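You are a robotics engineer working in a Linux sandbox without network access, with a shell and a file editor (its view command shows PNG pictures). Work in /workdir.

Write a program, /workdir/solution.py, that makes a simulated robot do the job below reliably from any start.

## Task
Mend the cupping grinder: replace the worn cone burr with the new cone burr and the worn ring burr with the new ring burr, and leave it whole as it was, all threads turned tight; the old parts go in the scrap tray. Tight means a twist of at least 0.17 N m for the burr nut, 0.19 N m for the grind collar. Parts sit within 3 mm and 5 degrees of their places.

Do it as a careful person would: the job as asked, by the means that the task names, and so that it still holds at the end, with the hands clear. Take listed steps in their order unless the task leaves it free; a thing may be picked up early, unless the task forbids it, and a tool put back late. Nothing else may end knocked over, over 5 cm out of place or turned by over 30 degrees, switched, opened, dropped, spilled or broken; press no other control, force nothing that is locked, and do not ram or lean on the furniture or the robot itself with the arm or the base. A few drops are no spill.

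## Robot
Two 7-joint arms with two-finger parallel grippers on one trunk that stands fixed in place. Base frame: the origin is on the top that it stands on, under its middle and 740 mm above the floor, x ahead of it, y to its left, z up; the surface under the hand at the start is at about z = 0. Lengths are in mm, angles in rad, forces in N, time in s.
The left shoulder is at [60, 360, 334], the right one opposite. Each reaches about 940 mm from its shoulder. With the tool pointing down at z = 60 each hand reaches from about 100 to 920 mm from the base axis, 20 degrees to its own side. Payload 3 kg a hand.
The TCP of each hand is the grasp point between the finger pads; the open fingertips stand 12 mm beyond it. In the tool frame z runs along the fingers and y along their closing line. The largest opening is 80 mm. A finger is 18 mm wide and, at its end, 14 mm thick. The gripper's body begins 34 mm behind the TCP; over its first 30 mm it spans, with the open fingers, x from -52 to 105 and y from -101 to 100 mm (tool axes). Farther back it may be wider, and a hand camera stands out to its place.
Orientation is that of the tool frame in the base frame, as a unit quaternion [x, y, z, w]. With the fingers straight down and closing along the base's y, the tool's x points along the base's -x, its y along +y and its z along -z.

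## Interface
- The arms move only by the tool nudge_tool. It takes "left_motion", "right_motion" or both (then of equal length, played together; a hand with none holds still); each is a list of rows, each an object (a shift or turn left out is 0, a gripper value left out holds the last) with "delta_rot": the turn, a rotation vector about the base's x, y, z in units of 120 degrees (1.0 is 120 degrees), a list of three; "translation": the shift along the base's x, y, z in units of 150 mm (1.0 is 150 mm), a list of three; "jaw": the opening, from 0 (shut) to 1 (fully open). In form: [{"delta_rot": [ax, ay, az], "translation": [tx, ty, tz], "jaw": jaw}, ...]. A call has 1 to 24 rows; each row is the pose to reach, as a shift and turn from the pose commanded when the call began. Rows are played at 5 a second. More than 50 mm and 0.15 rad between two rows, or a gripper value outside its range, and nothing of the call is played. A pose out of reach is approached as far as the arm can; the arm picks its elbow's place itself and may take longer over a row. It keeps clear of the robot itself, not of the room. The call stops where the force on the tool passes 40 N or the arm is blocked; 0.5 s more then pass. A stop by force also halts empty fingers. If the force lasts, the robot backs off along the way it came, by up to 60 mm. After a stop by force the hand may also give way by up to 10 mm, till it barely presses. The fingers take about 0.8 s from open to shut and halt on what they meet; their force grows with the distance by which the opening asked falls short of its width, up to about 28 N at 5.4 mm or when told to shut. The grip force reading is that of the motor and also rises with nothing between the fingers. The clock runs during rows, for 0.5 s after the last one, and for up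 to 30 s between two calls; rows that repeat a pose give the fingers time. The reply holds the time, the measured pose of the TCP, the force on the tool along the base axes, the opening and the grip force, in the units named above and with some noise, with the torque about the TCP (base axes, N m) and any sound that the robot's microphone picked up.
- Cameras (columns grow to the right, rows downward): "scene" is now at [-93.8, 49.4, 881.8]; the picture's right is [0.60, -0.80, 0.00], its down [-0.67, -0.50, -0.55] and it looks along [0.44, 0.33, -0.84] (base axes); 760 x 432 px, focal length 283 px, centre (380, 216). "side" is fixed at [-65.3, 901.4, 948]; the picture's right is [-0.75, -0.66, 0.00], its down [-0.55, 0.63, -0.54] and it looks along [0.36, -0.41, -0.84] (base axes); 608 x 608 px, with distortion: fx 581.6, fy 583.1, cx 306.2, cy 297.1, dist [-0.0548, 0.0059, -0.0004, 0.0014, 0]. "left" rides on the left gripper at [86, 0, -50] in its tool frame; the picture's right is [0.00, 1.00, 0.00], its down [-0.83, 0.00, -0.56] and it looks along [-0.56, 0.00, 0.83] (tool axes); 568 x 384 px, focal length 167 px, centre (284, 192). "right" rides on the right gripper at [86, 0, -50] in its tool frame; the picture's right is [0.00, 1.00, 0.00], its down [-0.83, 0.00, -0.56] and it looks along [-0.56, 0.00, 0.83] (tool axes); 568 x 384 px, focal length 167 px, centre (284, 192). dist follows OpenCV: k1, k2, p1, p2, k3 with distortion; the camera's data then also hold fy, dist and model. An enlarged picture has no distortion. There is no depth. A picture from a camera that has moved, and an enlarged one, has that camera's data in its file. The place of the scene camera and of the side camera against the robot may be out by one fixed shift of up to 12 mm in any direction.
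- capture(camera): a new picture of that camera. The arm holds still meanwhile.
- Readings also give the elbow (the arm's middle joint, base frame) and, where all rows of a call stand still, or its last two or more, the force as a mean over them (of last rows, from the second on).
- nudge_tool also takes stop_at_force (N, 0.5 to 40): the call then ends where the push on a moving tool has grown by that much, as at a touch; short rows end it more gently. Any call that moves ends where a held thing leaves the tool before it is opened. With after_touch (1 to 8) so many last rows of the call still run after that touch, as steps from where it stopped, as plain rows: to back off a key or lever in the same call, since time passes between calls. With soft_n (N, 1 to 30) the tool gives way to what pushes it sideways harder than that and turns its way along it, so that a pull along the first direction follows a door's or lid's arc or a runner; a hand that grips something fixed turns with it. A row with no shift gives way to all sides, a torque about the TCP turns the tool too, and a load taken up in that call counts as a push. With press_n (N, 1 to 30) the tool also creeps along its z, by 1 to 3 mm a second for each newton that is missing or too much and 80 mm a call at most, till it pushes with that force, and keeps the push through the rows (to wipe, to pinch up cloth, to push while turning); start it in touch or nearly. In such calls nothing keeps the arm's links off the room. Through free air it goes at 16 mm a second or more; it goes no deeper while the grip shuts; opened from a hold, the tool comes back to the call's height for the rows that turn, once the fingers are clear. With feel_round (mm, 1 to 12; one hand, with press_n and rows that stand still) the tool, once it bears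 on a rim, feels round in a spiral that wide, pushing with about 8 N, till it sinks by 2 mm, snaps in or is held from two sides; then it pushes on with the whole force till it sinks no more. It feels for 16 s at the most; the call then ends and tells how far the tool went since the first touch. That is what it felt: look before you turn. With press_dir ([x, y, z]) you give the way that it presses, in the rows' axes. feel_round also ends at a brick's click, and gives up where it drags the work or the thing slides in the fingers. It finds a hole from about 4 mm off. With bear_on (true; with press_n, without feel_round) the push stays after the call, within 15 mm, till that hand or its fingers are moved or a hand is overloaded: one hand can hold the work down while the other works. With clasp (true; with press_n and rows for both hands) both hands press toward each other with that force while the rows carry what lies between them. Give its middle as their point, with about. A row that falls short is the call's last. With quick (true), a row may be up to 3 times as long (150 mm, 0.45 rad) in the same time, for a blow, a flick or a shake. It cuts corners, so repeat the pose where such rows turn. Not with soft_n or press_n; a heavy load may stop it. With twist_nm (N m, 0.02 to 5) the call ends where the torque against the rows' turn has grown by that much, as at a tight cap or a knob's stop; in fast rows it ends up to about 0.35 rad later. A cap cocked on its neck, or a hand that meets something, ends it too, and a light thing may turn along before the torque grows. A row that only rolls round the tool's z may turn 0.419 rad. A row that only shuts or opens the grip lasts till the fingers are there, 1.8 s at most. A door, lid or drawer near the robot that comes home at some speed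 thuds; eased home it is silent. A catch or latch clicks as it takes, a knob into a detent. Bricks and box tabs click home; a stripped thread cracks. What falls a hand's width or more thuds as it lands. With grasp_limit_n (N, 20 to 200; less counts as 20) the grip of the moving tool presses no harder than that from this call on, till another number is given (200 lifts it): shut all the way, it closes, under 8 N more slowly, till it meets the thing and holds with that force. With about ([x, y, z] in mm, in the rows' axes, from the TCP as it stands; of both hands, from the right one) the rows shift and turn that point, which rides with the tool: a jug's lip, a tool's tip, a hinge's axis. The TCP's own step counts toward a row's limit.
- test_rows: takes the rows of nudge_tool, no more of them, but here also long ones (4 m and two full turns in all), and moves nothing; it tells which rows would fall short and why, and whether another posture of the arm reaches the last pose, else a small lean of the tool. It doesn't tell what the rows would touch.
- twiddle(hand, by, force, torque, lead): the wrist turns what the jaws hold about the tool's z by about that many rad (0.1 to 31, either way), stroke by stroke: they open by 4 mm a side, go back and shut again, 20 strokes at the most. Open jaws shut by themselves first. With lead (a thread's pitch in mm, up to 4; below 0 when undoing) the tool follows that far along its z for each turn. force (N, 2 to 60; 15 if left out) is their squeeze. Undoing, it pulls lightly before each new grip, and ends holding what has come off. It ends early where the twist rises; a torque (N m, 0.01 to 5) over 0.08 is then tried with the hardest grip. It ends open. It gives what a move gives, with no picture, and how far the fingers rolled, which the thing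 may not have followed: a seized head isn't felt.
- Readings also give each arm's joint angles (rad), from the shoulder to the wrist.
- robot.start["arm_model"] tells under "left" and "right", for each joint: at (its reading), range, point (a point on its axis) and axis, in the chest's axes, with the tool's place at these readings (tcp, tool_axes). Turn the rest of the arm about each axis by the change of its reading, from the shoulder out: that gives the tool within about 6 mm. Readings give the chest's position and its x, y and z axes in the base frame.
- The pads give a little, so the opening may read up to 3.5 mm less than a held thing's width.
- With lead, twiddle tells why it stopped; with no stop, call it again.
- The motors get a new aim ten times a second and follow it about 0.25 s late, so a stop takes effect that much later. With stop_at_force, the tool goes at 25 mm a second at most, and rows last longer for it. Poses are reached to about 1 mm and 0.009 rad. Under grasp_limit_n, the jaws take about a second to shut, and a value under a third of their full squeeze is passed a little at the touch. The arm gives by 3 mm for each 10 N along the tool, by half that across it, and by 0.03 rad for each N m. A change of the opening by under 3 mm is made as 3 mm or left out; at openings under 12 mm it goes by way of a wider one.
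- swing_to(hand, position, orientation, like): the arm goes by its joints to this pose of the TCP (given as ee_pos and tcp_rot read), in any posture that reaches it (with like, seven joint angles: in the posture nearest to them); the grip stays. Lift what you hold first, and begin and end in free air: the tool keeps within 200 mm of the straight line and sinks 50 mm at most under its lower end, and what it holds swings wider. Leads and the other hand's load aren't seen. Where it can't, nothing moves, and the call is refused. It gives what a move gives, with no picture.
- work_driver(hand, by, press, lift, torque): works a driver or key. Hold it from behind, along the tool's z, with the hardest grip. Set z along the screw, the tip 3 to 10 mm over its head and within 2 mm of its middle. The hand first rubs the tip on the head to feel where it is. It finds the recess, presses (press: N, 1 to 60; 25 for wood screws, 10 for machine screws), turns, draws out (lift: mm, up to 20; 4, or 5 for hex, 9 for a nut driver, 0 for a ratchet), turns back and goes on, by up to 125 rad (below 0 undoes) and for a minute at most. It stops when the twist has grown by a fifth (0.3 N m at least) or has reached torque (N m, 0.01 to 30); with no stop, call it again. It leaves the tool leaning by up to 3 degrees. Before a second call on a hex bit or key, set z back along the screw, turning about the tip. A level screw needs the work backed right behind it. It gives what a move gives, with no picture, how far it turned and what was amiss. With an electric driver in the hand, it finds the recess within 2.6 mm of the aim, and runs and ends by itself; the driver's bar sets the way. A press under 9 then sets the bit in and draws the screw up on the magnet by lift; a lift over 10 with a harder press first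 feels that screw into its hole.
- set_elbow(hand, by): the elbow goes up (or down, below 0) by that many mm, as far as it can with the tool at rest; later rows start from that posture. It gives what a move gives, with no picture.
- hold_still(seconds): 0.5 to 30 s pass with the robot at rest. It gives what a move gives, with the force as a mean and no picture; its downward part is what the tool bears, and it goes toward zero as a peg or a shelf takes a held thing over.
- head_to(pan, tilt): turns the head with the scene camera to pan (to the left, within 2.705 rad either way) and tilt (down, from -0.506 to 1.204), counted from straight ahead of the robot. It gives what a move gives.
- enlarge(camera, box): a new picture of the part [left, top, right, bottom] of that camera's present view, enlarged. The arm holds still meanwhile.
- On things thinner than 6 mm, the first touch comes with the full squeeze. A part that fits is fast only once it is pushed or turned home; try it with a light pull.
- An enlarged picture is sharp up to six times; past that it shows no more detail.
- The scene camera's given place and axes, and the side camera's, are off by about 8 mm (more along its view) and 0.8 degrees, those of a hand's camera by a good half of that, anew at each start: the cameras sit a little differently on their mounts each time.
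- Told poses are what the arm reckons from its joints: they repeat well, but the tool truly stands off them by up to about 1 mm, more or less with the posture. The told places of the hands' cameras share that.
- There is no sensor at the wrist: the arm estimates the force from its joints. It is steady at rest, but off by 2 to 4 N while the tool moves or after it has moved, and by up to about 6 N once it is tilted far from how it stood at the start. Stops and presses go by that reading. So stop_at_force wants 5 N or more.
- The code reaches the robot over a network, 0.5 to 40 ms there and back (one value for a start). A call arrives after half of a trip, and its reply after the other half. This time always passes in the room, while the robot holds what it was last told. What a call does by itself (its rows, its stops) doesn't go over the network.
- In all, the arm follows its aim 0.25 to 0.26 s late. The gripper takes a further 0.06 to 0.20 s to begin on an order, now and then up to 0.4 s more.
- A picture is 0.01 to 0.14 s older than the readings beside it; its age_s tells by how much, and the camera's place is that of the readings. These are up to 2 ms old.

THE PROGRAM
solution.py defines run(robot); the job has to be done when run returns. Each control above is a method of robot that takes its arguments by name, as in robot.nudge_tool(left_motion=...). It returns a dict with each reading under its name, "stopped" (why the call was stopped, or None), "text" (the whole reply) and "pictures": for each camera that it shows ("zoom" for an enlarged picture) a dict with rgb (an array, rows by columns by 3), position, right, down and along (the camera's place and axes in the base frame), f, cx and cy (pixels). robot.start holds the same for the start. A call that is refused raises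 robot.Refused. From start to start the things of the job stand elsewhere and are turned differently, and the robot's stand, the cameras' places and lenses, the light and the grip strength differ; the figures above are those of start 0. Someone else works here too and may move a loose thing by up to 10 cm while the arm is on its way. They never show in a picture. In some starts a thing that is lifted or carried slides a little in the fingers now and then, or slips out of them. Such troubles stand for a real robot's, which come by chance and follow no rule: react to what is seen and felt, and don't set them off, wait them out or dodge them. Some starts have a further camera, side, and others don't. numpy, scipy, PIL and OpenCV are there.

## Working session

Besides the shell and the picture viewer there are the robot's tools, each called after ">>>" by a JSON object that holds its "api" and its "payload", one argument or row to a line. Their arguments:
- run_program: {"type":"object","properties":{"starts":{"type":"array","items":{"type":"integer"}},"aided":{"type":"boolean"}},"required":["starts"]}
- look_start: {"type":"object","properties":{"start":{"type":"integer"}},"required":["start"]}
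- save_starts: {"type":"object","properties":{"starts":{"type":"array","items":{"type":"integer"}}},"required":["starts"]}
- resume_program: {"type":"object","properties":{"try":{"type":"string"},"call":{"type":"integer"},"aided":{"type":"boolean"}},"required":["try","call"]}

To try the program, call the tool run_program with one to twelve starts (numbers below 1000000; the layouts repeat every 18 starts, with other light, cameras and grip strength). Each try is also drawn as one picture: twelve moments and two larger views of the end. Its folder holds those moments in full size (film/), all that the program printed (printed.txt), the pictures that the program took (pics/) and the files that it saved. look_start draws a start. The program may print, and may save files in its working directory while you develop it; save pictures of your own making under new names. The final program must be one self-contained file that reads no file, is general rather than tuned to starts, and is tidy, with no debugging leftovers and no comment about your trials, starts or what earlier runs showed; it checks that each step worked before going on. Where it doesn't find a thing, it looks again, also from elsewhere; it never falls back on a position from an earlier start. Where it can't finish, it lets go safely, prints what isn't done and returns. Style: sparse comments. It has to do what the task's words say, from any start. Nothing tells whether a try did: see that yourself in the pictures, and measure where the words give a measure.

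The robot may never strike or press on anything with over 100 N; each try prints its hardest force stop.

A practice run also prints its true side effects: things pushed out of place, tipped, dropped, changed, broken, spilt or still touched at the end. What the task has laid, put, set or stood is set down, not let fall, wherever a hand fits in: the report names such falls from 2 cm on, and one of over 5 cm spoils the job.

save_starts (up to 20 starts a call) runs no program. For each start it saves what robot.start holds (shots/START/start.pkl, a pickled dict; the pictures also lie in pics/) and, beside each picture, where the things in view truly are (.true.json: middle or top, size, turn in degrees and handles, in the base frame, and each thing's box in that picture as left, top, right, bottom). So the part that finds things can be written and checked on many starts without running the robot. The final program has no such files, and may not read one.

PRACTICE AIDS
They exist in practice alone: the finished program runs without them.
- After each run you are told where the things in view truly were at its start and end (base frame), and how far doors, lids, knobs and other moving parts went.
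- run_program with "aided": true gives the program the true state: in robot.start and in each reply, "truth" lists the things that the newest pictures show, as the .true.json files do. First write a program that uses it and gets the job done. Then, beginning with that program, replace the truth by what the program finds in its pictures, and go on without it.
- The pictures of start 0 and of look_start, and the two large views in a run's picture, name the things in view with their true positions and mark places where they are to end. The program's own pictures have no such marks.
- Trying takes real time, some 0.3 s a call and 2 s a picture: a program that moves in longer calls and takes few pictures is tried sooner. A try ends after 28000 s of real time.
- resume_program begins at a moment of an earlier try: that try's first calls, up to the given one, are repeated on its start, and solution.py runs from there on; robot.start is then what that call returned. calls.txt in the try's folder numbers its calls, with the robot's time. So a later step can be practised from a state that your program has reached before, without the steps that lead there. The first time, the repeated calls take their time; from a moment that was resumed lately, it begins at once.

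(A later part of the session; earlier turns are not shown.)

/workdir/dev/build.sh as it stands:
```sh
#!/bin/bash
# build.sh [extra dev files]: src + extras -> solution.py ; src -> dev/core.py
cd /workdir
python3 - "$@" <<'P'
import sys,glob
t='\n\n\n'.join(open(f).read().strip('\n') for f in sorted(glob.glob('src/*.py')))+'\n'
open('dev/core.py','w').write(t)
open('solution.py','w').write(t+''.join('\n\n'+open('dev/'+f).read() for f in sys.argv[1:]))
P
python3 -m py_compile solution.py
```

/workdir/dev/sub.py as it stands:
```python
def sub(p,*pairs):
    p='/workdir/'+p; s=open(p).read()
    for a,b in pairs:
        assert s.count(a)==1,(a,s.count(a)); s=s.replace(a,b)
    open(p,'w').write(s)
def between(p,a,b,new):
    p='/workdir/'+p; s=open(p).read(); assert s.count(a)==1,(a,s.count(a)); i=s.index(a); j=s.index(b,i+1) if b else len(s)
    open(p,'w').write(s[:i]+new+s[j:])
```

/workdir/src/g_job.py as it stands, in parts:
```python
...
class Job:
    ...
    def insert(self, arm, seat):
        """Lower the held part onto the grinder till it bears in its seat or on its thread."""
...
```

```bash
cd /workdir; cat src/g_job.py | sed -n 1,300p
```

```text
# ---------------------------------------------------------------- holds

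YAWS = np.arange(24) * TURN / 24
LEANS = (0, 0.3, -0.3, 0.5, -0.5, 0.65, -0.65, 0.8, -0.8, 1.0, -1.0, 1.2, 1.4)


def gape(width):
    return max(width + 14, 30)


def grasps(part, pose):
    """Ways to take the part, as (position, frame, cost); one that is to be used is best taken along its axis."""
    if pose.askew:
        yaws = YAWS + np.arctan2(pose.axis[1], pose.axis[0])
        stances = [*product(yaws[::12], (*LEANS, pose.tilt, -pose.tilt))]
        if pose.axis[2] < 0.3 and not part.wall:
            stances += product(np.delete(yaws, [0, 12]), LEANS[:5])
    else:
        stances = product(YAWS, (0,) if pose.on_grinder else LEANS)
    options = []
    for yaw, lean in stances:
        rot = tool_down(yaw, lean)
        point, _, wall = part.hold(pose, rot)
        position = point - max(part.grip + 3 - part.height, 0) * rot[:, 2] - wall * rot[:, 1] + 4 * abs(lean) * UP
        position[2] = max(position[2], part.under(pose)[2] + 1.5 + 12 * np.cos(lean) + 9 * abs(np.sin(lean)))
        bent = abs(lean) if part.worn else angle_between(-rot[:, 2], pose.axis)
        # To right it the tool has to lean the other way, and it can lean less toward its camera.
        unrighted = 0 if part.worn else max(bent - (0.8 if rot[:, 0] @ pose.axis > 0 else 0.5), 0)
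        over_lugs = part.lugs * max(abs(pose.lug @ rot[:, 1]) - 0.55, 0) * (not pose.askew)
        slant = abs(rot[:, 1] @ pose.axis)
        over_ends = 0 if slant < 0.2 else 2 - slant
        if abs(lean) < 1.5:
            options.append((position, rot, 3 * (bent > 0.1) + 8 * bent + 12 * (unrighted + over_lugs + over_ends)))
    return options


def upright_at(part, held, goal, rot):
    """The tool's pose, near rot, that has the held part upright at goal."""
    rot = swivel(rot @ held.axis, UP) @ rot
    if part.lugs:
        rot = spin(UP, wrap(angle_about(UP, rot @ held.lug, goal.lug), np.pi)) @ rot
    return goal.foot - rot @ held.foot, rot


def placings(part, held, goal):
    """Ways to put the held part at goal; on the table it may be left to tip into one of its rests."""
    if goal.on_grinder:
        return [(*upright_at(part, held, goal, tool_down(yaw)), 0) for yaw in YAWS if angle_between(held.axis, -UP) < 0.15]
    options = []
    for lean in (np.clip(np.arctan2(held.axis[0], -held.axis[2]), -1.0, 1.4), *LEANS):
        tilt = held.moved(tool_down(0.0, lean), 0).tilt
        short, rest = min((abs(tilt - rest), rest) for rest in part.rests)
        stable = np.arctan2(part.height, 2 * part.radius) if np.sin(rest) > 0.1 else np.arctan2(2 * part.sole, part.height)
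        for yaw in YAWS if short < stable / 2 else ():
            rot = tool_down(yaw, lean)
            # What has to be left lying is best righted with its top toward the robot.
            unready = 0 if part.worn else 12 * rest + 3 * np.sin(rest) * (1 + rot @ held.axis @ unit(goal.foot))
            options.append((goal.foot - part.under(held.moved(rot, 0)), rot, 12 * short + unready + abs(lean)))
    least = min(map(itemgetter(2), options), default=0)
    return [(position, rot, cost - least) for position, rot, cost in options]


def agree(part, pose, other):
    return (norm(pose.foot - other.foot) < 3 and angle_between(pose.axis, other.axis) < 0.09
            and (not part.lugs or pose.tilt > 0.3 or abs(pose.lug @ other.lug) > np.cos(0.14)))


# ---------------------------------------------------------------- the job

class Job:
    def __init__(self, robot):
        self.room = Room(robot)
        self.steps = ([(self.scrap if part.worn else self.remove, part) for part in TAKE_OFF]
                      + [(self.install, part) for part in PUT_ON])

    # ---- finding things

    def find_grinder(self):
        """Where the head camera, which sits only roughly as told, has the lid; and its view of the table."""
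        room = self.room
        for pan, tilt in (room.readings["head pan, tilt"], (0.0, 1.0), (0.7, 1.0), (-0.7, 1.0)):
            room.call("head_to", pan=pan, tilt=tilt)
            wide = View(room.call("capture", camera="scene")["pictures"]["scene"])
            middle = wide.eye + wide.axes[:, 2] * (LID.seat - wide.eye[2]) / wide.axes[2, 2]
            for aside in (0, 300, -300):
                spot = at_height(middle + aside * wide.axes[:, 0] + 60 * unit(at_height(wide.axes[:, 2], 0)), LID.seat)
                view, places = View(room.enlarge("scene", wide, spot, 240)), grid(spot, 300, 100)
                poses = [Pose(place + z * UP) for place in places[view.shows(places)] for z in range(-48, 49, 16)]
                pose = find_part(view, LID, poses, 55, 0.6)
                if pose:
                    return pose.foot, wide
        raise Trouble("the grinder was not found")

    def calibrate(self, arm, part):
        """Learn how the hand's camera sits, from views of one part from all sides."""
        pose, sightings = self.room.poses[part], []
        for turn, (rise, yaw) in product((0, 1), ((130, 0), (55, 0), (55, 2.1), (130, 2.1), (130, -2.1), (55, -2.1))):
            spot, half = pose.foot + part.face * pose.axis, 50 if len(sightings) < 3 else 20
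            try:
                arm.hover(part.hold(pose)[0] + rise * UP, yaw + turn)
            except OutOfReach:
                continue
            view = arm.look(spot, part.size + half)
            seen = find_part(view, part, [pose.shifted(z * UP) for z in range(-24, 25, 4)], half, 0.4)
            if seen is None:
                continue
            sightings.append((view, seen.foot + part.face * seen.axis))
            mount, place, misses = solve_mount(sightings, spot[2])
            if norm(misses).max() > 1.5:
                del sightings[norm(misses).argmax()]
                continue
            arm.mount, pose = mount, pose.shifted(place - spot)
            if len(sightings) == 6:
                break
        if len(sightings) < 4:
            arm.mount = None
            raise Trouble(f"the {part.name} does not show well enough")
        arm.lens.remount(arm.mount)
        self.room.poses[part] = pose
        if part is LID and pose.on_grinder:
            arm.axis = self.room.axis = at_height(pose.foot, 0)

    def inspect(self, arm, part, pose, slack=0.0):
        """The part's pose as the hand's camera sees it near pose, or None; slack lets a fainter outline do."""
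        view = arm.look(part.middle(pose), part.size + 18)
        rests = [] if pose.on_grinder else part.resting(part.under(pose), part.rests)
        seen = find_part(view, part, [pose, *rests], 18, (0.4 if pose.on_grinder else part.plain) - slack)
        if seen and part.lugs and seen.tilt < 0.3:
            seen = find_lugs(view, seen, pose.lug)
        return seen and self.room.settled(part, facing(view, part, seen, pose.axis))

    def confirm(self, part, pose):
        """The part's pose if it also shows there from another side, or None."""
        for _ in range(2):
            seen = self.room.oversee(part.under(pose)[None]) and self.inspect(self.room.active, part, pose)
            if seen and norm(part.middle(seen) - part.middle(pose)) < 14:
                return seen
        return None

    def pick_out(self, view, part, cells, tilts):
        """The part's pose if it is on one of the cells; what looks like it is checked enlarged."""
        rough = is_rough(view, cells, 22)
        poses = [pose for cell, shows in zip(cells, rough) for pose in part.resting(cell, tilts if shows else (0,))]
        for _ in range(3):
            found = find_part(view, part, poses, 18, 0.3)
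            seen = found and self.inspect(self.room.active, part, facing(view, part, found, 2 * UP - unit(found.foot)))
            if seen or not found:
                return seen
            poses = [pose for pose in poses if norm(part.middle(pose) - part.middle(found)) > 35]
        return None

    def search(self, parts, centre, upright=False):
        """Look over the table, from ever new places, till the parts and the tray are known."""
        room = self.room
        for part in parts:
            room.poses.pop(part, None)
        for radius, leaning in ((470, ()), (470, ()), (750, (0.35, 0.7))):
            for view, cells in room.sweep(centre, radius):
                room.tray = room.tray or find_tray(view, cells.mean(0), 330)
                found = {part: self.pick_out(view, part, cells, (0,) if upright and not leaning else part.rests + leaning)
                         for part in parts if part not in room.poses}
                for part, pose in found.items():
                    pose = pose and self.confirm(part, pose)
                    if pose:
                        room.poses[part] = pose
                if room.tray and all(part in room.poses for part in parts):
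                    return
        raise Trouble("not found: " + (", ".join(part.name for part in parts if part not in room.poses) or "scrap tray"))

    def search_grinder(self, part, need):
        """Tells whether the part is seen on the grinder, in its seat or cocked."""
        room, arm = self.room, self.room.active
        room.poses.pop(part, None)
        heights = np.arange(part.seat - 6, part.entry + 4, 5)
        poses = [pose for z in heights for pose in part.resting(at_height(room.axis, z), (0, 0.25, 0.5, 0.8, 1.2, 1.57))]
        earlier = []
        for yaw in (0, 1.6, 3.1, -1.6):
            with suppress(OutOfReach):
                arm.hover(at_height(room.axis, part.entry + part.grip + 50), yaw)
                seen = find_part(arm.look(at_height(room.axis, part.entry), part.size + 35), part, poses, 24, need)
                if seen and seen.on_grinder:
                    if any(norm(part.middle(seen) - part.middle(pose)) < 8 for pose in earlier):
                        room.poses[part] = seen
                        return True
                    earlier.append(seen)
        return False

    def find_again(self, part, last):
        """Find a part that has gone from last; parts that may hide it, or that crowd it, are moved away."""
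        room = self.room
        if last[2] > 100 and norm((last - room.axis)[:2]) < 70 and self.search_grinder(part, 0.45):
            return
        try:
            self.search([part], last)
        except Trouble:
            if self.search_grinder(part, 0.35):
                return
            for hollow in room.loose((HOPPER, COLLAR)):
                self.persist(self.shift, hollow)
            self.search([part], last)
        for other in room.loose(PUT_ON):
            apart = norm(other.under(room.poses[other]) - part.under(room.poses[part]))
            if other is not part and other.height > part.height and apart < other.radius + other.height:
                self.persist(self.shift, other)

    def locate(self, arm, part, pose):
        """See where the part is that should be at pose; tells whether it showed from where the hand was."""
        self.room.poses[part] = pose
        first = seen = self.inspect(arm, part, pose, 0.05)
        if seen is None:
            arm.failed.append((arm.position + HOVER * arm.rot[:, 2], arm.rot))
            with suppress(OutOfReach):
                others = [each for each in grasps(part, pose) if each[1][:, 0] @ arm.rot[:, 0] < 0.6]
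                arm.travel(others, HOVER + 20, None, pose.on_grinder, part)
                seen = self.inspect(arm, part, pose, 0.05)
        if seen:
            self.room.poses[part] = seen
        else:
            self.find_again(part, pose.foot)
        return first is not None

    def tray_stays(self, arm):
        """Tells whether the tray is where it was; if not, finds it and what was in it again."""
        room, before = self.room, self.room.tray
        inside = [part for part, pose in room.poses.items() if room.in_tray(part.under(pose))]
        room.tray = find_tray(arm.look(before.foot, 200), before.foot, 220)
        if room.tray is None:
            self.search([], before.foot)
        stays = norm(room.tray.foot - before.foot) < 8 and abs(room.tray.lug @ before.lug) > np.cos(0.1)
        if inside and not stays:
            self.search(inside, room.tray.foot)
        return stays

    def survey(self):
        room = self.room
        for arm in room.arms:
            arm.park()
        rough, overview = self.find_grinder()
        room.axis = at_height(rough, 0)
        room.poses = {part: room.seat(part) for part in TAKE_OFF}
        for arm in sorted(room.arms, key=lambda each: -self.effort(each, LID, room.seat(LID))):
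            with suppress(Trouble):
                self.calibrate(arm, LID)
            room.poses = {part: room.seat(part) for part in TAKE_OFF}
        if all(arm.axis is None for arm in room.arms):
            raise Trouble("the grinder cannot be seen from near")
        with suppress(OutOfReach):
            room.active.hover(at_height(room.axis, 385), 0)
        room.leaflet = find_leaflet(room.active.look(room.axis, np.inf), room.axis)
        room.note_clutter(overview.moved(np.eye(3), room.seat(LID).foot - rough))
        self.search([NEW_CONE, NEW_RING], room.axis, upright=True)

    # ---- taking

    def effort(self, arm, part, pose, options=None):
        """How awkward the best of the options, or of the grasps, is for the arm; infinite if it has none."""
        options = grasps(part, pose) if options is None else options
        ranked = arm.postures(options, self.room.obstacles(arm, pose.on_grinder, part), part.width + 8, HOVER, 1)
        return ranked[0][0] if ranked else np.inf

    def serves(self, arm, part, goal, held=None):
        """The arm's effort to put the part at goal, held as given or else straight."""
        held = held or Pose(np.array([0, part.wall, part.grip]), -UP)
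        return np.inf if goal.on_grinder and arm.axis is None else self.effort(arm, part, goal, placings(part, held, goal))

    def sight(self, part, goal):
        """Bring a hand over the part till it shows where it was last seen. Gives arm, position and frame."""
        room = self.room

        def cost(arm):
            onward = min(self.serves(arm, part, goal), 12) if goal else 0
            return self.effort(arm, part, room.poses[part]) + onward + (arm is not room.active)

        for _ in range(8):
            arm = min(room.arms, key=cost)
            if arm.mount is None:
                self.calibrate(arm, part)
            pose = room.poses[part]
            position, rot, _ = arm.travel(grasps(part, pose), HOVER, gape(part.hold(pose)[1]), pose.on_grinder, part)
            if self.locate(arm, part, pose) and agree(part, pose, room.poses[part]):
                return arm, position + room.poses[part].foot - pose.foot, rot
        raise Trouble(f"the {part.name} cannot be seen well")

    def grasp(self, part, goal):
        """Shut a hand on the part. Gives the arm."""
        for _ in range(4):
            arm, position, rot = self.sight(part, goal)
            pose = self.room.poses[part]
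            width = part.hold(pose, rot)[1]
            arm.stay(opening=gape(width))
            if self.room.on_thread(part, pose):
                arm.roll(-arm.roll_left(-1))
                rot = tool_down(yaw_of(arm.rot))
            with suppress(OutOfReach):
                arm.reach(position - 22 * rot[:, 2], rot)
                arm.feel(position, 4)
                if norm(arm.position - position) < 2.5:
                    arm.stay(opening=0)
                    if arm.grips(width) or pose.askew and arm.opening > width / 2:
                        return arm
```

```bash
cd /workdir; cat src/g_job.py | sed -n 300,580p
```

```text
                        return arm
                    arm.stay(opening=gape(width))
            arm.failed.append((position, rot))
            arm.move(position - HOVER * rot[:, 2] - arm.target[0])
        raise Trouble(f"the {part.name} cannot be gripped")

    def take(self, part, goal):
        """Grip the part, undo it if it is screwed on, and lift it clear. Gives the arm."""
        room = self.room
        arm = self.grasp(part, goal)
        pose = room.poses[part]
        if part is WORN_RING and room.slots is None:
            room.slots = pose.lug
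        point, _, wall = part.hold(pose, arm.rot)
        held = pose.moved(arm.rot.T, -arm.rot.T @ arm.position)
        held.foot[1] += wall - (point - arm.position) @ arm.rot[:, 1]
        if room.on_thread(part, pose):
            self.unscrew(arm, part, pose.foot)
        arm.part, arm.held, arm.width = part, held, arm.opening
        del room.poses[part]
        arm.move((part.entry + 25 - arm.carried.foot[2] if pose.on_grinder else HOVER) * UP, step=12)
        self.check_hold(arm)
        return arm

    def unscrew(self, arm, part, foot):
        """Turn the gripped part, stroke by stroke, till it follows a light pull."""
        while foot[2] < part.seat + (part.turns + 5) * part.pitch:
            angle = arm.roll_left(1)
            arm.roll(angle, part.pitch)
            foot = foot + part.pitch * angle / TURN * UP
            if not arm.move(4 * UP, step=2, settle=2) and arm.position[2] > arm.target[0][2] - 1.5:
                return
            arm.move((foot[2] + part.grip - arm.target[0][2]) * UP)
            self.regrip(arm, part, foot, -arm.roll_left(-1))
        raise Trouble(f"the {part.name} does not come off")

    @staticmethod
    def regrip(arm, part, foot, angle):
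        """Let go, wind the wrist by that angle, and grip the part again round its middle."""
        if arm.opening < part.width + 7:
            arm.stay(opening=gape(part.width))
        if angle:
            arm.roll(angle)
        arm.reach(foot + part.grip * UP, tool_down(yaw_of(arm.rot)))
        arm.stay(opening=0)
        if not arm.grips(part.width):
            raise Trouble(f"the {part.name} is not between the fingers")

    @staticmethod
    def check_hold(arm):
        """See that the part is still held, and how it sits in the fingers."""
        part, pose = arm.part, arm.carried
        if not arm.grips(arm.width):
            raise Trouble(f"the {part.name} has slipped")
        pose = find_held(arm.look(part.middle(pose), part.size + 10), part, pose) or pose
        held = pose.moved(arm.rot.T, -arm.rot.T @ arm.position)
        arm.held = held.shifted((part.middle(arm.held) - part.middle(held)) * [0, 1, 0])

    # ---- putting

    def bring(self, arm, goal, rise):
        """Carry the held part to rise over goal, and anew if it has swung in the fingers on the way."""
        for _ in range(3):
            before = arm.held
            arm.travel(placings(arm.part, before, goal), rise, arm.width + 7, goal.on_grinder)
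            self.check_hold(arm)
            if angle_between(before.axis, arm.held.axis) < 0.08:
                return

    def set_down(self, arm, place):
        """Lower the part that was brought over place and let go; tells whether it came to bear at that height."""
        part, rot = arm.part, arm.target[1]
        position = place - part.under(arm.held.moved(rot, 0))
        bears = False
        with suppress(OutOfReach):
            arm.reach(position + 25 * UP, rot)
            arm.feel(position + 4 * UP, 4)
            bears = arm.position[2] < position[2] + 6 and arm.feel(position - 8 * UP) and arm.position[2] < position[2] + 4.5
        if bears:
            pose = arm.carried
            arm.let_go()
            self.locate(arm, part, pose)
        else:
            arm.failed.append((position, rot))
            arm.move(position + HOVER * UP - arm.target[0])
        return bears

    def lay_aside(self, arm, takers, shunned=()):
        """Set the held part down where the takers can get it."""
        for tries in range(16):
            spot = Pose(self.room.free_spot(arm.part, takers, shunned))
            with suppress(OutOfReach):
                if (all(self.serves(each, arm.part, spot) < 2.5 + tries / 2 for each in takers)
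                        and self.serves(arm, arm.part, spot, arm.held) < 12 + 2 * tries):
                    self.bring(arm, spot, HOVER)
                    if self.set_down(arm, spot.foot):
                        return
            shunned = (*shunned, spot.foot)
        raise Trouble(f"there is no room for the {arm.part.name}")

    def insert(self, arm, seat):
        """Lower the held part onto the grinder till it bears in its seat or on its thread."""
        part = arm.part
        entry, leeway = part.entry - part.seat, part.turns * part.pitch + (2.3 if part.pitch else 3.5)
        self.bring(arm, seat, entry + 25)
        if part.pitch:
            arm.roll(arm.roll_left(1))
        for turn in (0, 0.1, -0.1, 0.2, -0.2):
            position, rot = upright_at(part, arm.held, Pose(seat.foot, UP, spin(UP, turn) @ seat.lug), arm.target[1])
            arm.reach(position + (entry + 5) * UP, rot)
            arm.feel(position - 3 * UP)
            if arm.position[2] > position[2] + leeway:
                arm.stay(press_n=8, feel_round=3)
            if part.twofaced and arm.position[2] < position[2] + 3.5:
                arm.held = part.flipped(arm.held)
                raise Trouble(f"the {part.name} slides over its thread, so it is upside down")
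            if arm.position[2] < position[2] + leeway:
                return
            arm.move((position[2] + entry + 20 - arm.target[0][2]) * UP, step=12)
            self.check_hold(arm)
        raise Trouble(f"the {part.name} does not go on")

    def screw_on(self, arm, part, foot):
        """Run the part down its thread to just short of its seat at foot, then tighten it."""
        ahead = (part.turns - 0.3) * TURN
        while ahead > 0.1:
            angle = min(ahead, arm.roll_left(-1))
            arm.roll(-angle, part.pitch, about=foot)
            ahead -= angle
            self.regrip(arm, part, foot + part.pitch * (ahead / TURN + 0.5) * UP, arm.roll_left(1))
        if not (self.tighten_nut if part is NUT else self.tighten_collar)(arm, foot):
            raise Trouble(f"the {part.name} does not get tight")

    def tighten_nut(self, arm, foot):
        """Turn on till, three times, the nut is so fast that its corners force the turning fingers apart."""
        proofs = 0
        for _ in range(12):
            openings = [arm.opening]
            for _ in range(8):
                arm.roll(-0.13)
                openings.append(arm.opening)
            if min(np.ptp(openings[:5]), np.ptp(openings[4:])) > 0.15:
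                proofs += 1
            else:
                arm.roll(-2.5, NUT.pitch, 0.13)
            if proofs == 3:
                break
            self.regrip(arm, NUT, foot, arm.roll_left(1))
        return proofs > 0

    def tighten_collar(self, arm, foot):
        """Turn on till, twice running, the collar bears a lasting twist, told by what goes of it when the fingers open."""
        proofs = twist = 0
        for _ in range(55):
            stopped = arm.roll(-0.15 if twist > 0.15 else -0.5, COLLAR.pitch, 0.03, twist_nm=0.45)
            loaded = arm.twist
            arm.stay(opening=gape(COLLAR.width))
            twist = np.inf if stopped else loaded - arm.twist
            proofs = proofs + 1 if twist > 0.26 else 0
            if proofs == 2:
                return True
            self.regrip(arm, COLLAR, foot, arm.roll_left(1) if arm.roll_left(-1) < 0.5 else 0)
        return False

    # ---- the steps

    def fetch(self, part, goal):
        """Get the part into a hand that can put it at goal, setting it down on the way if need be."""
        shunned = []
        for _ in range(6):
            arm = self.take(part, goal)
            if self.serves(arm, part, goal, arm.held) < np.inf:
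                return arm
            if arm.held.axis[2] > -0.4:
                shunned.append(arm.position)
            self.lay_aside(arm, [arm] if self.serves(arm, part, goal) < np.inf else self.room.arms, shunned)
        raise Trouble(f"no hand gets a good hold of the {part.name}")

    def shift(self, part):
        before = self.room.poses[part].foot
        arm = self.take(part, None)
        self.lay_aside(arm, [arm], [before])

    def remove(self, part):
        if self.room.poses[part].on_grinder:
            self.shift(part)

    def tray_spot(self, part, arms):
        """The free place in the tray that one of the arms reaches best."""
        tray, free = self.room.tray, np.maximum(TRAY_SIZE / 2 - part.radius - 18, 0)
        spots = [tray.foot + tray.frame @ [*(free * way), TRAY_FLOOR] for way in product((1, -1), (0, 1, -1))]

        def cost(spot):
            crowded = max(part.size + 8 - distances(spot + 10 * UP, self.room.things()), 0)
            return 3 * crowded + min(20, *(self.serves(arm, part, Pose(spot)) for arm in arms))

        return Pose(min(spots, key=cost))

    def scrap(self, part):
        room = self.room
        if not room.in_tray(part.under(room.poses[part])):
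            arm = self.fetch(part, self.tray_spot(part, room.arms))
            for _ in range(5):
                spot = self.tray_spot(part, [arm])
                self.bring(arm, spot, HOVER)
                over = arm.position
                if not self.tray_stays(arm):
                    continue
                if norm(arm.position - over) > 2:
                    self.bring(arm, spot, HOVER)
                if self.set_down(arm, spot.foot):
                    self.tray_stays(room.active)
                    break
        if part not in room.poses or not room.in_tray(part.under(room.poses[part])):
            raise Trouble(f"the {part.name} is not in the scrap tray")

    def install(self, part):
        room = self.room
        arm = self.fetch(part, room.seat(part))
        seat = room.seat(part).shifted(arm.axis - room.axis)
        self.insert(arm, seat)
        if part.pitch:
            arm.part, room.poses[part] = None, seat
            self.screw_on(arm, part, seat.foot)
        arm.let_go()
        self.locate(arm, part, seat)
        if not agree(part, room.poses[part], seat):
            raise Trouble(f"the {part.name} is not in its place")

    def free_hands(self):
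        """Set down what is still held, or else open the hand and draw it back."""
        arm = next((each for each in self.room.arms if each.part), self.room.active)
        if arm and arm.part and arm.grips(arm.width):
            arm.move(HOVER * UP, step=12)
            self.lay_aside(arm, [arm])
        elif arm:
            arm.let_go()

    def recover(self, part):
        room = self.room
        last = next((arm.carried for arm in room.arms if arm.part), room.poses.get(part, room.seat(part))).foot
        held = any(arm.part and arm.grips(arm.width) for arm in room.arms)
        self.free_hands()
        if not held:
            self.find_again(part, last)

    def persist(self, step, part):
        for _ in range(6):
            with suppress(Trouble):
                return step(part)
            self.recover(part)
        return step(part)

    def work(self):
        self.survey()
        while self.steps:
            self.persist(*self.steps[0])
            del self.steps[0]


def run(robot):
    job = Job(robot)
    try:
        job.work()
    except Exception as error:
        print(f"Stopped because {error}. Not done:", ", ".join(f"{step.__name__} the {part.name}" for step, part in job.steps))
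        with suppress(Trouble):
            job.free_hands()
    for arm in sorted(job.room.arms, key=lambda each: each is not job.room.active):
        with suppress(Trouble):
            if arm.part:
                arm.feel(at_height(arm.position, 0), 15)
                arm.let_go()
            arm.park()
```

```bash
cd /workdir; python3 - <<'P'
import sys; sys.path.insert(0,'dev')
from sub import sub
sub('src/g_job.py',('"""Turn on till, twice running, the collar bears a lasting twist, told by what goes of it when the fingers open."""',
 '"""Turn on till, twice running, the collar stops the turn or bears a twist that goes when the fingers open."""'))
P
dev/build.sh; grep -n -i -E "truth|pickle|open\(|imwrite|print\(|start [0-9]|trial|run 0" solution.py; wc solution.py; awk '{ if (length($0)>130) print FILENAME": "FNR": "length($0) }' solution.py; python3 -m pyflakes solution.py 2>&1 | head; cp solution.py old/final_candidate_1.py; md5sum solution.py; cat src/e_arm.py
```

```text
1662:        print(f"Stopped because {error}. Not done:", ", ".join(f"{step.__name__} the {part.name}" for step, part in job.steps))
 1670 10199 84000 solution.py
solution.py: 201: 131
solution.py: 565: 131
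solution.py: 1091: 132
python3.13: No module named pyflakes
51b6c68535c78ee21089f2b605ca3818  solution.py
# ---------------------------------------------------------------- arms

HOVER = 50.0


class Arm:
    def __init__(self, room, name):
        self.room, self.name = room, name
        self.chain = Chain(room.readings["arm_model"][name], np.array(room.readings["chest position"]))
        self.base = at_height(self.chain.shoulder, 0)
        self.stand = [column(self.base, 75, 270), column(self.base, 88, 70), solid(self.base + [-77, 0, 8], (77, 97, 8)),
                      solid(self.base + [-70, 0, 70], (75, 72, 70), ball=10)]
        fold = 0.3 if name == "right" else 0.0
        self.parked = np.array([2.0 * np.sign(self.base[1]) * self.chain.mirror, -0.25 - fold, 0, 1.95 + fold, 0, 1.44, -0.8])
        self.lens = View(room.readings["pictures"][name]).moved(self.rot.T, -self.rot.T @ self.position)
        self.target = self.position, self.rot       # the pose last commanded
        self.mount = self.axis = None               # how its camera sits, and where it has the grinder's axis
        self.part = self.held = self.width = None   # what the hand holds, its pose in the tool frame and the opening
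        self.failed = []                            # poses that were of no use

    def read(self, key):
        return np.array(self.room.readings[f"{self.name}_{key}"], float)

    position = property(lambda self: self.read("ee_pos"))
    rot = property(lambda self: Rotation.from_quat(self.read("tcp_rot")).as_matrix())
    joints = property(lambda self: self.read("joint angles"))
    opening = property(lambda self: float(self.read("opening")))
    twist = property(lambda self: self.read("torque")[2])
    camera = property(lambda self: self.lens.moved(self.rot, self.position))
    carried = property(lambda self: self.held.moved(self.rot, self.position))

    def look(self, point, radius):
        picture = self.room.enlarge(self.name, self.camera, point, radius)
        return View(picture, self.mount, (self.position, self.rot, self.opening), self.lens.ground)

    def grips(self, width):
        return -2.2 - width / 30 < self.opening - width < 7

    def act(self, control, goal, **arguments):
        """Run a control that takes the tool to goal; tells whether it was stopped."""
        reply = self.room.call(control, **arguments)
        stopped = reply["stopped"] or ""
        astray = stopped or "out of reach" in reply["text"] or "press_n" in arguments
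        self.target = (self.position, self.rot) if astray else goal
        if "left the tool" in stopped:
            self.width = np.inf
            raise Trouble(f"something slipped from the {self.name} hand")
        return bool(stopped)

    # ---- short moves

    def play(self, steps, opening=None, **options):
        """Play (shift, turn) steps; tells whether the call was stopped."""
        rows = [{"translation": list(shift / 150), "delta_rot": list(turn * 3 / TURN)} for shift, turn in steps]
        if opening is not None:
            rows = [{**row, "jaw": min(opening / 80, 1.0)} for row in rows]
        (position, rot), (shift, turn) = self.target, steps[-1]
        goal = position + shift, Rotation.from_rotvec(turn).as_matrix() @ rot
        return self.act("nudge_tool", goal, **{f"{self.name}_motion": rows}, **options)

    def move(self, shift, turn=np.zeros(3), step=30, settle=0, **options):
        count = int(np.clip(np.ceil(max(norm(shift) / step, norm(turn) / 0.12)), 1, 24 - settle))
        shares = np.minimum(np.arange(1, count + settle + 1) / count, 1)
        return self.play([(share * shift, share * turn) for share in shares], **options)

    def stay(self, **options):
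        self.move(np.zeros(3), settle=1, **options)

    def roll(self, angle, pitch=0.0, step=0.41, about=None, **options):
        """Turn about the upright through about, rising as a thread of that pitch does."""
        lever = np.zeros(3) if about is None else self.target[0] - about
        angles = np.linspace(0, angle, int(np.clip(np.ceil(abs(angle) / step), 1, 24)) + 1)[1:]
        return self.play([(spin(UP, a) @ lever - lever + UP * pitch * a / TURN, a * UP) for a in angles], **options)

    def roll_left(self, way):
        """How far the wrist can still roll; way is 1 for anticlockwise, -1 for clockwise."""
        q = self.joints
        rising = way * self.chain.forward(q)[1][6, 0, 2] > 0
        return (self.chain.high[6] - q[6] if rising else q[6] - self.chain.low[6]) - 0.3

    def reach(self, position, rot):
        """Go straight to the pose, and once more if the move ends beside it."""
        for _ in range(2):
            if self.move(position - self.target[0], turn_of(rot @ self.target[1].T)):
                raise Trouble(f"the {self.name} hand met something")
            miss = norm(position - self.position) + 50 * norm(turn_of(rot @ self.rot.T))
            if miss < 2:
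                return
            self.target = self.position, self.rot
        if miss > 4:
            raise OutOfReach(f"the {self.name} hand fell short")
        self.target = position, rot

    def feel(self, position, step=2.0):
        """Go to position or till something is touched; tells whether it was."""
        return self.move(position - self.target[0], step=step, stop_at_force=7)

    def let_go(self):
        self.stay(opening=max(self.opening + 9, 21))
        self.part = None
        self.move(-HOVER * self.rot[:, 2], step=15)

    # ---- long moves

    def load(self, opening):
        """Balls that cover the fingers and what they hold, in the tool frame."""
        balls = [(0, side * (opening / 2 + out), z, radius)
                 for side in (1, -1) for out, z, radius in ((6, 0, 10), (14, -20, 14))]
        if self.part:
            balls.append((*self.part.middle(self.held), self.part.size))
        return np.array(balls, float)

    def links(self, q, margin=0.0):
        centres, radii = self.chain.balls(q)
        return [solid(centre, ball=radius + margin) for centre, radius in zip(centres[0], radii)]

    def clearance(self, q, solids, extra):
        """The gap round each ball of the arm, for each posture."""
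        centres, radii = self.chain.balls(q, extra)
        gap = distances(centres, solids)
        gap[:, :BODY] = np.minimum(gap[:, :BODY], centres[:, :BODY, 2])
        gap[:, NEAR:] = np.minimum(gap[:, NEAR:], distances(centres[:, NEAR:], self.stand))
        own = norm(centres[:, LINKS:, None] - centres[:, None, :NEAR]) - radii[:NEAR]
        gap[:, LINKS:] = np.minimum(gap[:, LINKS:], own.min(-1))
        return gap - radii

    def postures(self, options, solids, opening, rise, count):
        """For (position, frame, cost) options: so many of (cost, posture drawn back by rise, option), best first."""
        ranked, fingers = [], self.load(opening)[:4]
        options = [(position, rot, cost + sum(3 for place, frame in self.failed if norm(place - position) < 30
                                              and norm(turn_of(frame @ rot.T)) < 0.28)) for position, rot, cost in options]
        for option in sorted(options, key=lambda each: each[2]):
            position, rot, cost = option
            if len(ranked) >= count and cost + 0.5 > ranked[count - 1][0]:
                break
            q = self.chain.inverse(position, rot)
            cost = cost + self.chain.strain(q) + 0.15 * norm(q - self.joints)
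            if not (cost < (ranked[count - 1][0] if len(ranked) >= count else np.inf)).any():
                continue
            q, cost = q[np.argsort(cost)[:40]], np.sort(cost)[:40]
            gap = self.clearance(q, solids, fingers)
            cost = cost + (np.maximum(1 - gap / 25, 0) ** 3).sum(1) * 2 + np.where(gap.min(1) > 1, 0, np.inf)
            for index in np.argsort(cost)[:min(3, np.isfinite(cost).sum())]:
                above = self.chain.nearest(position - rise * rot[:, 2], rot, q[index])
                if (above is not None and norm(above - q[index]) < 0.8
                        and self.clearance(np.linspace(q[index], above, 4), solids, fingers).min() > 1):
                    ranked.append((cost[index] + self.chain.strain(above[None])[0] / 2, above, option))
                    ranked.sort(key=lambda entry: entry[0])
                    break
        return ranked[:count]

    def waypoints(self, ends):
        """Postures above the two ends of a move and between them."""
        _, _, places, rots = self.chain.forward(ends)
        nodes = [self.chain.nearest(at_height(place, z), rot, q) for q, place, rot in zip(ends, places, rots)
                 for z in (place[2] + 50, place[2] + 120, 330, 430) if z > place[2]]
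        between = np.linspace(*ends, 4)
        for q, place, rot in zip(between, *self.chain.forward(between)[2:]):
            out = unit(at_height(place - self.base, 0))
            nodes += [self.chain.nearest(self.base + far * out + z * UP, tool_down(yaw_of(rot)), q)
                      for far, z in ((340, 400), (450, 400), (400, 520))]
            nodes += [q - lift * np.eye(7)[1] for lift in (0.25, 0.5)]
        return [q for q in nodes if q is not None]

    def route(self, goal, solids, gap, scatter):
        """Postures that lead to goal and keep that gap, or None; scatter adds so many chance ones to choose from."""
        ends, extra = np.array([self.joints, goal]), self.load(self.opening)
        need = np.minimum(self.clearance(ends, solids, extra).min(0) - 2, gap)
        lowest = np.minimum(self.chain.balls(ends, extra)[0][..., 2].min(0) - 5, 110 + gap)

        def free(q):
            return ((self.clearance(q, solids, extra) > need) & (self.chain.balls(q, extra)[0][..., 2] > lowest)).all(1)

        chance = np.linspace(*ends, scatter) + self.room.rng.normal(0, 0.35, (scatter, 7))
        nodes = np.array([*ends, *(q for q in [*self.waypoints(ends), *chance] if self.chain.margin(q) > 0.025)])
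        nodes = nodes[free(nodes)]
        lengths = norm(nodes[:, None] - nodes) + 0.6 + np.maximum(self.chain.forward(nodes)[3][:, 2, 2] + 1, 0) * 20
        passed = set()
        while True:
            total, before = dijkstra(lengths, indices=0, return_predecessors=True)
            if np.isinf(total[1]):
                return None
            path = [1]
            while path[0]:
                path.insert(0, before[path[0]])
            for a, b in set(zip(path, path[1:])) - passed:
                q = np.linspace(nodes[a], nodes[b], int(abs(nodes[a] - nodes[b]).max() / 0.03) + 5)
                if not free(q).all():
                    lengths[a, b] = lengths[b, a] = 0
                    break
                passed.add((a, b))
            else:
                return nodes[path[1:]]

    def swing(self, goal, splits=2):
        """Go by the joints, in pieces that keep the tool near a straight line; what is refused goes by rows."""
        start = self.joints
        _, _, places, rots = self.chain.forward(np.linspace(start, goal, 21))
        if (norm(places - np.linspace(places[0], places[-1], 21)).max() < 130
                and places[:, 2].min() > places[[0, -1], 2].min() - 30):
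            try:
                stopped = self.act("swing_to", (places[-1], rots[-1]), hand=self.name, position=list(places[-1]),
                                   orientation=list(Rotation.from_matrix(rots[-1]).as_quat()), like=list(goal))
            except OutOfReach:
                splits -= 1
            else:
                if stopped:
                    raise Trouble(f"the {self.name} arm met something")
                return
        if splits >= 0:
            self.swing((start + goal) / 2, splits)
            self.swing(goal, splits)
        else:
            self.glide(places, rots)

    def glide(self, places, rots):
        """Take the tool through the poses, leaving out what can be."""
        rows = max(norm(np.diff(places, axis=0)).max() / 40, norm(turn_of(rots[1:] @ rots[:-1].transpose(0, 2, 1))).max() / 0.12)
        picked = sorted(range(len(places) - 1, 0, -int(np.clip(1 / rows, 1, 10))))
        if self.play([(places[k] - places[0], turn_of(rots[k] @ rots[0].T)) for k in picked]):
            raise Trouble(f"the {self.name} hand met something")
        if norm(self.position - places[-1]) > 15:
            raise OutOfReach(f"the {self.name} hand fell short")

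    def follow(self, goal):
        for gap, scatter in ((20, 0), (10, 20), (4, 60)):
            path = self.route(goal, self.room.obstacles(self), gap, scatter)
            if path is not None:
                for q in path:
                    self.swing(q)
                return
        raise OutOfReach(f"the {self.name} arm has no way there")

    def travel(self, options, rise=0.0, opening=None, at_grinder=False, apart=None):
        """Go to rise short of the best of the options, with the other arm out of the way, and give that option."""
        opening = self.opening if opening is None else opening
        for _, q, option in self.postures(options, self.room.obstacles(self, at_grinder, apart), opening, rise, 4):
            self.room.use(self)
            with suppress(OutOfReach):
                self.follow(q)
                return option
            self.failed.append(option[:2])
        raise OutOfReach(f"the {self.name} arm cannot get there")

    def hover(self, position, yaw):
        """Go to position with the tool about upright and about at that yaw."""
        self.travel([(position, tool_down(yaw + aside, lean), abs(aside) + 9 * abs(lean))
                     for aside in (0, 0.4, -0.4) for lean in (0, 0.35, -0.35)])

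    def park(self):
        if abs(self.joints - self.parked).max() > 0.05:
            self.follow(self.parked)
```

```bash
cd /workdir; cat src/f_room.py src/d_kin.py
```

```text
# ---------------------------------------------------------------- the room

BENCH = 390, 460    # from the grinder to the wall or the near edge, and to the left end
# The wall and the tall things of the work places left and right: middle from the grinder, and half size.
SURROUNDS = ((570, 0, 1000), (200, 2000, 1000)), ((200, 1090, 150), (400, 500, 150)), ((200, -1080, 145), (300, 400, 145))
SIDE_WALL = solid((0, -1060, 1000), (2000, 200, 1000))
MAST = [column((0, 0), 53, 70), solid((0, 0, 85), (74, 27, 21)), solid((-90, 0, 890), ball=120),
        solid((-50, 0, 490), (0, 0, 390), spin(heading(np.pi / 2), -0.115), disc=35)]


class Room:
    """The robot with its latest readings, and what is known of the things round it."""

    def __init__(self, robot):
        self.robot, self.readings = robot, dict(robot.start)
        self.arms = [Arm(self, name) for name in ("left", "right")]
        self.active = None
        self.rng = np.random.default_rng(0)
        self.axis = self.leaflet = self.tray = self.slots = None
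        self.poses = {}     # of the parts that stand somewhere
        self.clutter = None

    def call(self, control, **arguments):
        try:
            reply = getattr(self.robot, control)(**arguments)
        except self.robot.Refused as refusal:
            raise OutOfReach(f"{control} was refused: {refusal}") from refusal
        self.readings.update(reply)
        return reply

    def enlarge(self, name, camera, point, radius):
        half = np.clip(radius * camera.scale(point) / camera.size[1], 1 / 12, 0.5) * camera.size
        middle = np.clip(camera.project(point) + 0.5, half, camera.size - half)
        box = np.clip([middle - half, middle + half], 0, camera.size)
        return self.call("enlarge", camera=name, box=box.ravel().tolist())["pictures"]["zoom"]

    def other(self, arm):
        return next(each for each in self.arms if each is not arm)

    def use(self, arm):
        if self.active not in (None, arm):
            self.active.park()
        self.active = arm

    def seat(self, part):
        return Pose(at_height(self.axis, part.seat), UP, heading(0.0) if self.slots is None else self.slots)

    def loose(self, parts):
        return [part for part in parts if part in self.poses and not self.poses[part].on_grinder]

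    def in_tray(self, place):
        return bool(self.tray) and (abs((place - self.tray.foot) @ self.tray.frame) < [*TRAY_SIZE / 2, 10]).all()

    def settled(self, part, pose):
        """The seen pose without the small errors in tilt and height that its support rules out."""
        if pose.tilt < 0.07:
            pose = Pose(pose.foot + part.face * (pose.axis - UP), UP, pose.lug)
        under = part.under(pose)
        floor = part.seat if pose.on_grinder else TRAY_FLOOR * self.in_tray(under)
        if abs(under[2] - floor) > 3.5 or pose.on_grinder and pose.askew:
            return pose
        if pose.on_grinder and self.slots is not None:
            pose = Pose(pose.foot, pose.axis, self.slots)
        return part.set_on(pose, at_height(under, floor))

    def on_thread(self, part, pose):
        return part.pitch and pose.on_grinder and not pose.askew and norm(pose.foot - self.seat(part).foot) < 20

    def things(self, at_grinder=False, apart=None):
        """Solids for all that stands on the table, but for what the hand is to work at."""
        if self.axis is None:
            # Till the grinder is found, the hands stay high and go no farther ahead than they are.
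            ahead = max(arm.position[0] for arm in self.arms) + 70
            return [solid((660, 0, 150), (450, 1000, 150)), solid((ahead + 200, 0, 1000), (200, 2000, 1000))]
        solids = [solid(self.axis, (0, 0, 102), disc=37, ball=14), solid(self.axis, (72, 58, 10)),
                  solid(self.axis + [-65, 0, 65], (25, 16, 35))]
        if not at_grinder:
            solids.append(column(self.axis, 25, 163))
        for part, pose in self.poses.items():
            if part is not apart and not (at_grinder and pose.on_grinder):
                solids.append(solid(part.middle(pose), (0, 0, part.height / 2), pose.frame, part.radius))
        if self.tray:
            middle, frame = self.tray.foot, self.tray.frame
            for wall in np.array([(1, 0), (-1, 0), (0, 1), (0, -1)]):
                solids.append(solid(middle + frame @ [*(wall * (TRAY_SIZE / 2 - 2)), TRAY_RIM / 2],
                                    [*np.where(wall, 2, TRAY_SIZE / 2), TRAY_RIM / 2], frame))
        front, back = self.leaflet or (self.axis + [85, 0, 0], heading(0.0))
        frame = Pose(front, UP, back).frame @ spin(heading(np.pi / 2), LEAFLET_LEAN)
        solids.append(solid(front + frame @ [90, 0, LEAFLET_HEIGHT / 2],
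                            (90, LEAFLET_WIDTH / (2 if self.leaflet else 1), LEAFLET_HEIGHT / 2), frame))
        return solids + [solid(self.axis + middle, half) for middle, half in SURROUNDS]

    def obstacles(self, arm, at_grinder=False, apart=None):
        """Solids for all that the arm may hit; the other arm counts as parked if it is the one at work."""
        other = self.other(arm)
        links = other.links(other.parked if other is self.active else other.joints, 24)
        return [SIDE_WALL, *MAST, *other.stand, column(other.base, 107, 270, 80), *links, *self.things(at_grinder, apart)]

    def furniture(self):
        return [*MAST, *self.arms[0].stand, *self.arms[1].stand, *self.things()]

    def cells(self, centre, radius, step):
        """Free points of the table round centre, nearest first."""
        cells = grid(at_height(centre, 0), radius, step).reshape(-1, 3)
        cells = cells[np.argsort(norm(cells - centre))]
        free = distances(cells + 12 * UP, self.furniture()) > 2
        ahead, left, _ = (cells - self.axis).T
        return cells[free & (norm((cells - centre)[:, :2]) < radius) & (abs(ahead) < BENCH[0]) & (left < BENCH[1])]

    def in_sight(self, camera, cells, solids):
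        """Which cells the camera sees from not too far aside, with nothing in between."""
        good = camera.shows(cells, 15) & (angle_between(unit(camera.eye - cells), UP) < 0.8)
        rays = cells[good, None] + np.linspace(0.08, 1, 20)[:, None] * (camera.eye - cells[good])[:, None]
        good[good] = distances(rays, solids).min(1, initial=np.inf) > 6
        return good

    def oversee(self, cells):
        """Take a hand to another place, where its camera sees the first of the cells and many others."""
        eye = self.active.camera.eye
        for arm in (self.active, self.other(self.active)):
            options, solids = [], self.obstacles(arm) + arm.stand
            for yaw, ahead in product(np.arange(8) * TURN / 8 + self.rng.uniform(0, TURN), (-70, 40, 160)):
                position, rot = at_height(cells[0] - ahead * heading(yaw), 360), tool_down(yaw)
                camera = arm.lens.moved(rot, position)
                seen = self.in_sight(camera, cells[:150], solids)
                if seen[0] and norm(camera.eye - eye) > 100:
                    options.append((position, rot, -4 * seen.mean()))
            with suppress(OutOfReach):
                arm.travel(options)
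                return True
        return False

    def sweep(self, centre, radius):
        """Views that together show the table round centre, each with the points of it that it shows."""
        def seen_now():
            arm = self.active
            return self.in_sight(arm.camera, cells, self.obstacles(arm) + arm.stand + arm.links(arm.joints)[:LINKS])

        cells = self.cells(centre, radius, 30)
        while len(cells):
            seen = seen_now() if self.active.position[2] > 300 else np.zeros(len(cells), bool)
            if not seen[0] and seen.sum() < 12:
                self.oversee(cells)
                seen = seen_now()
                hidden = ~seen & (norm(cells - cells[0]) < 50)
                cells, seen = cells[~hidden], seen[~hidden]
            if seen.any():
                near = seen & (norm(cells - cells[seen][0]) < 230)
                spot = cells[near].mean(0)
                view = self.active.look(spot, 170)
                done = seen & view.shows(cells, 35)
                done[np.flatnonzero(seen)[norm(cells[seen] - spot).argmin()]] = True
                yield view, cells[done]
                cells = cells[~done]

    def note_clutter(self, view):
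        """Keep the points of the table that the view, taken with the arms parked, does not show to be bare."""
        cells = self.cells(self.axis, 520, 10)
        solids = self.things() + [each for arm in self.arms for each in arm.stand + arm.links(arm.parked)]
        self.clutter = KDTree(cells[~self.in_sight(view, cells, solids) | is_rough(view, cells, 7)])

    def free_spot(self, part, arms, shun):
        """A bare place for the part that the arms reach well."""
        spots = self.cells(self.axis, 400, 20)
        solids = self.furniture() + [column(place, 30, 30) for place in shun]
        if self.tray:
            solids.append(column(self.tray.foot, 45, 20))
        gap = np.min([distances(spots + z * UP, solids) for z in (8, 60)] + [self.clutter.query(spots)[0] + 15], 0) - part.radius
        cost = (np.maximum(95 - gap, 0) / 30) ** 2 + np.maximum(35 - gap, 0) + abs(norm(spots - self.axis) - 170 - part.height) / 60
        for arm in self.arms:
            away = norm(spots - arm.base)
            cost += (np.maximum(abs(away - 520) - 170 if arm in arms else 270 - away, 0) / 20) ** 2
        return spots[np.argmin(cost + np.maximum(140 - spots[:, 0], 0) + np.maximum(spots[:, 0] - self.axis[0] - 190, 0))]
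# ---------------------------------------------------------------- arm model

def two_turns(w1, w2, u, v, sign):
    """Angles a, b with spin(w1, a) spin(w2, b) u = v for square axes; NaN where there are none."""
    a, b = dot(v, w1), dot(u, w2)
    rest = dot(u, u) - a * a - b * b
    mid = np.outer(a, w1) + np.outer(b, w2) + np.outer(sign * np.sqrt(np.where(rest < 0, np.nan, rest)), np.cross(w1, w2))
    return angle_about(w1, mid, v), angle_about(w2, u, mid)


# Balls (x, y, z, radius) that cover the hand and its drive, in the tool frame.
HAND = np.array([(0, y, z, 24) for y in (-80, -48, -16, 16, 48, 80) for z in (-55, -90)]
                + [(-34, 0, -56, 21), (-34, 0, -85, 21), (93, 0, -66, 23), (55, 0, -90, 15), (0, 68, -130, 25), (0, -68, -130, 25),
                   (0, 0, -135, 45), (0, 0, -190, 45), (0, 0, -245, 46)], float)
NEAR, LINKS, BODY = 7, 16, 16 + len(HAND)   # counts of balls up to the elbow, the wrist and the fingers


class Chain:
    def __init__(self, model, chest):
        self.rest = np.array(model["at"], float)
        self.low, self.high = np.array(model["range"], float).T
        self.points = np.array(model["point"], float) + chest
        self.axes = unit(np.array(model["axis"], float))
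        self.tcp = np.array(model["tcp"], float) + chest
        self.tool = Rotation.from_matrix(np.transpose(model["tool_axes"])).as_matrix()
        self.shoulder = self.points[0]
        self.mirror = np.sign(self.axes[0, 2])      # the two arms are mirror images

    def forward(self, q):
        """Joint points, joint axes, TCP and tool frame for an array of postures."""
        q = np.atleast_2d(q)
        rot, shift = np.tile(np.eye(3), (len(q), 1, 1)), np.zeros((len(q), 3))
        points, axes = [], []
        for point, axis, angle in zip(self.points, self.axes, (q - self.rest).T):
            points.append(rot @ point + shift)
            axes.append(rot @ axis)
            rot = rot @ spin(axis, angle)
            shift = points[-1] - rot @ point
        return np.array(points), np.array(axes), rot @ self.tcp + shift, rot @ self.tool

    def inverse(self, position, rot, samples=120):
        """Postures that reach the pose, sampled along the last joint."""
        axes, points = self.axes, self.points
        whole = rot @ self.tool.T
        d7 = np.linspace(self.low[6], self.high[6], samples) - self.rest[6]
        upto6 = whole @ spin(axes[6], -d7)
        reach = position + whole @ (points[6] - self.tcp) + upto6 @ (points[5] - points[6]) - points[0]
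        lower, upper = points[5] - points[3], points[0] - points[3]
        cosine = (lower @ lower + upper @ upper - dot(reach, reach)) / (2 * norm(lower) * norm(upper))
        bend = angle_about(axes[3], lower, upper)
        d4 = bend - np.sign(bend) * np.arccos(np.clip(cosine, -1, 1))
        elbow = spin(axes[3], d4)
        found = []
        for wrist_side in (1, -1):
            d5, d6 = two_turns(axes[4], axes[5], -np.einsum("ni,nij->nj", reach, upto6), upper @ elbow - lower, wrist_side)
            good = np.isfinite(d5) & (abs(cosine) < 1)
            d5, d6 = np.nan_to_num([d5, d6])
            upto3 = upto6 @ (elbow @ spin(axes[4], d5) @ spin(axes[5], d6)).transpose(0, 2, 1)
            for shoulder_side in (1, -1):
                d1, d2 = np.nan_to_num(two_turns(axes[0], axes[1], axes[2], upto3 @ axes[2], shoulder_side))
                third = (spin(axes[0], d1) @ spin(axes[1], d2)).transpose(0, 2, 1) @ upto3
                d3 = angle_about(axes[2], axes[3], third @ axes[3])
                found.append(np.column_stack([d1, d2, d3, d4, d5, d6, d7])[good] + self.rest)
        middle = (self.low + self.high) / 2
        q = wrap(np.concatenate(found) - middle) + middle
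        return q[self.margin(q) > 0.025]

    def margin(self, q):
        return np.minimum(q - self.low, self.high - q).min(-1)

    def nearest(self, position, rot, like):
        q = self.inverse(position, rot, 240)
        return q[(norm(q - like) + 4 * np.maximum(0.15 - self.margin(q), 0)).argmin()] if len(q) else None

    def strain(self, q):
        """How awkward postures are: joints near their ends, the upper arm twisted, the elbow out to the side or low."""
        points = self.forward(q)[0] - self.shoulder
        aside = abs(dot(points[3], unit(np.cross(points[4], UP))))
        return (6 * np.maximum(0.4 - self.margin(q), 0) + (q[:, 2] / 1.4) ** 2
                + (aside / 250) ** 2 + np.maximum(150 - points[3][:, 2], 0) / 100)

    def balls(self, q, extra=np.zeros((0, 4))):
        """Centres (postures x balls x 3) and radii of balls that cover the arm."""
        points, axes, tcp, rot = self.forward(q)
        shoulder, elbow, wrist = points[0], points[3], points[4]
        fore = axes[4] * dot(elbow - wrist, axes[4])[:, None]
        links = ([(shoulder + side * 72 * axes[1], 58) for side in (1, -1)]
                 + [(shoulder + share * (points[2] - shoulder), 60) for share in (0.3, 0.55, 0.8)]
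                 + [(elbow + side * 55 * axes[3], 60) for side in (1, -1)]
                 + [(wrist + share * fore, 58) for share in (0.85, 0.65, 0.5)]
                 + [(wrist + share * fore + 78 * self.mirror * axes[5], 50) for share in (0.4, 0.2, 0.0)]
                 + [(wrist, 52), (wrist - 24 * self.mirror * axes[5], 56), ((wrist + points[6]) / 2 - 45 * rot[..., 2], 48)])
        tool = np.concatenate([HAND, extra])
        centres = np.concatenate([np.stack([c for c, _ in links], 1), tcp[:, None] + tool[:, :3] @ rot.transpose(0, 2, 1)], 1)
        return centres, np.concatenate([[r for _, r in links], tool[:, 3]])


def solid(middle, half=(0, 0, 0), rot=np.eye(3), disc=0.0, ball=0.0):
    """An obstacle: a box, widened by a disc in its own plane and then by a ball."""
    return np.concatenate([middle, half, np.ravel(rot), [disc, ball]])


def column(place, radius, top, bottom=0.0):
    return solid(at_height(place, (top + bottom) / 2), (0, 0, (top - bottom) / 2), disc=radius)


def distances(points, solids):
    """From each point to the nearest solid."""
    least = np.full(points.shape[:-1], np.inf)
    for each in solids:
        out = np.maximum(abs((points - each[:3]) @ each[6:15].reshape(3, 3)) - each[3:6], 0)
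        flat = np.maximum(np.hypot(out[..., 0], out[..., 1]) - each[15], 0)
        least = np.minimum(least, np.hypot(flat, out[..., 2]) - each[16])
    return least
```

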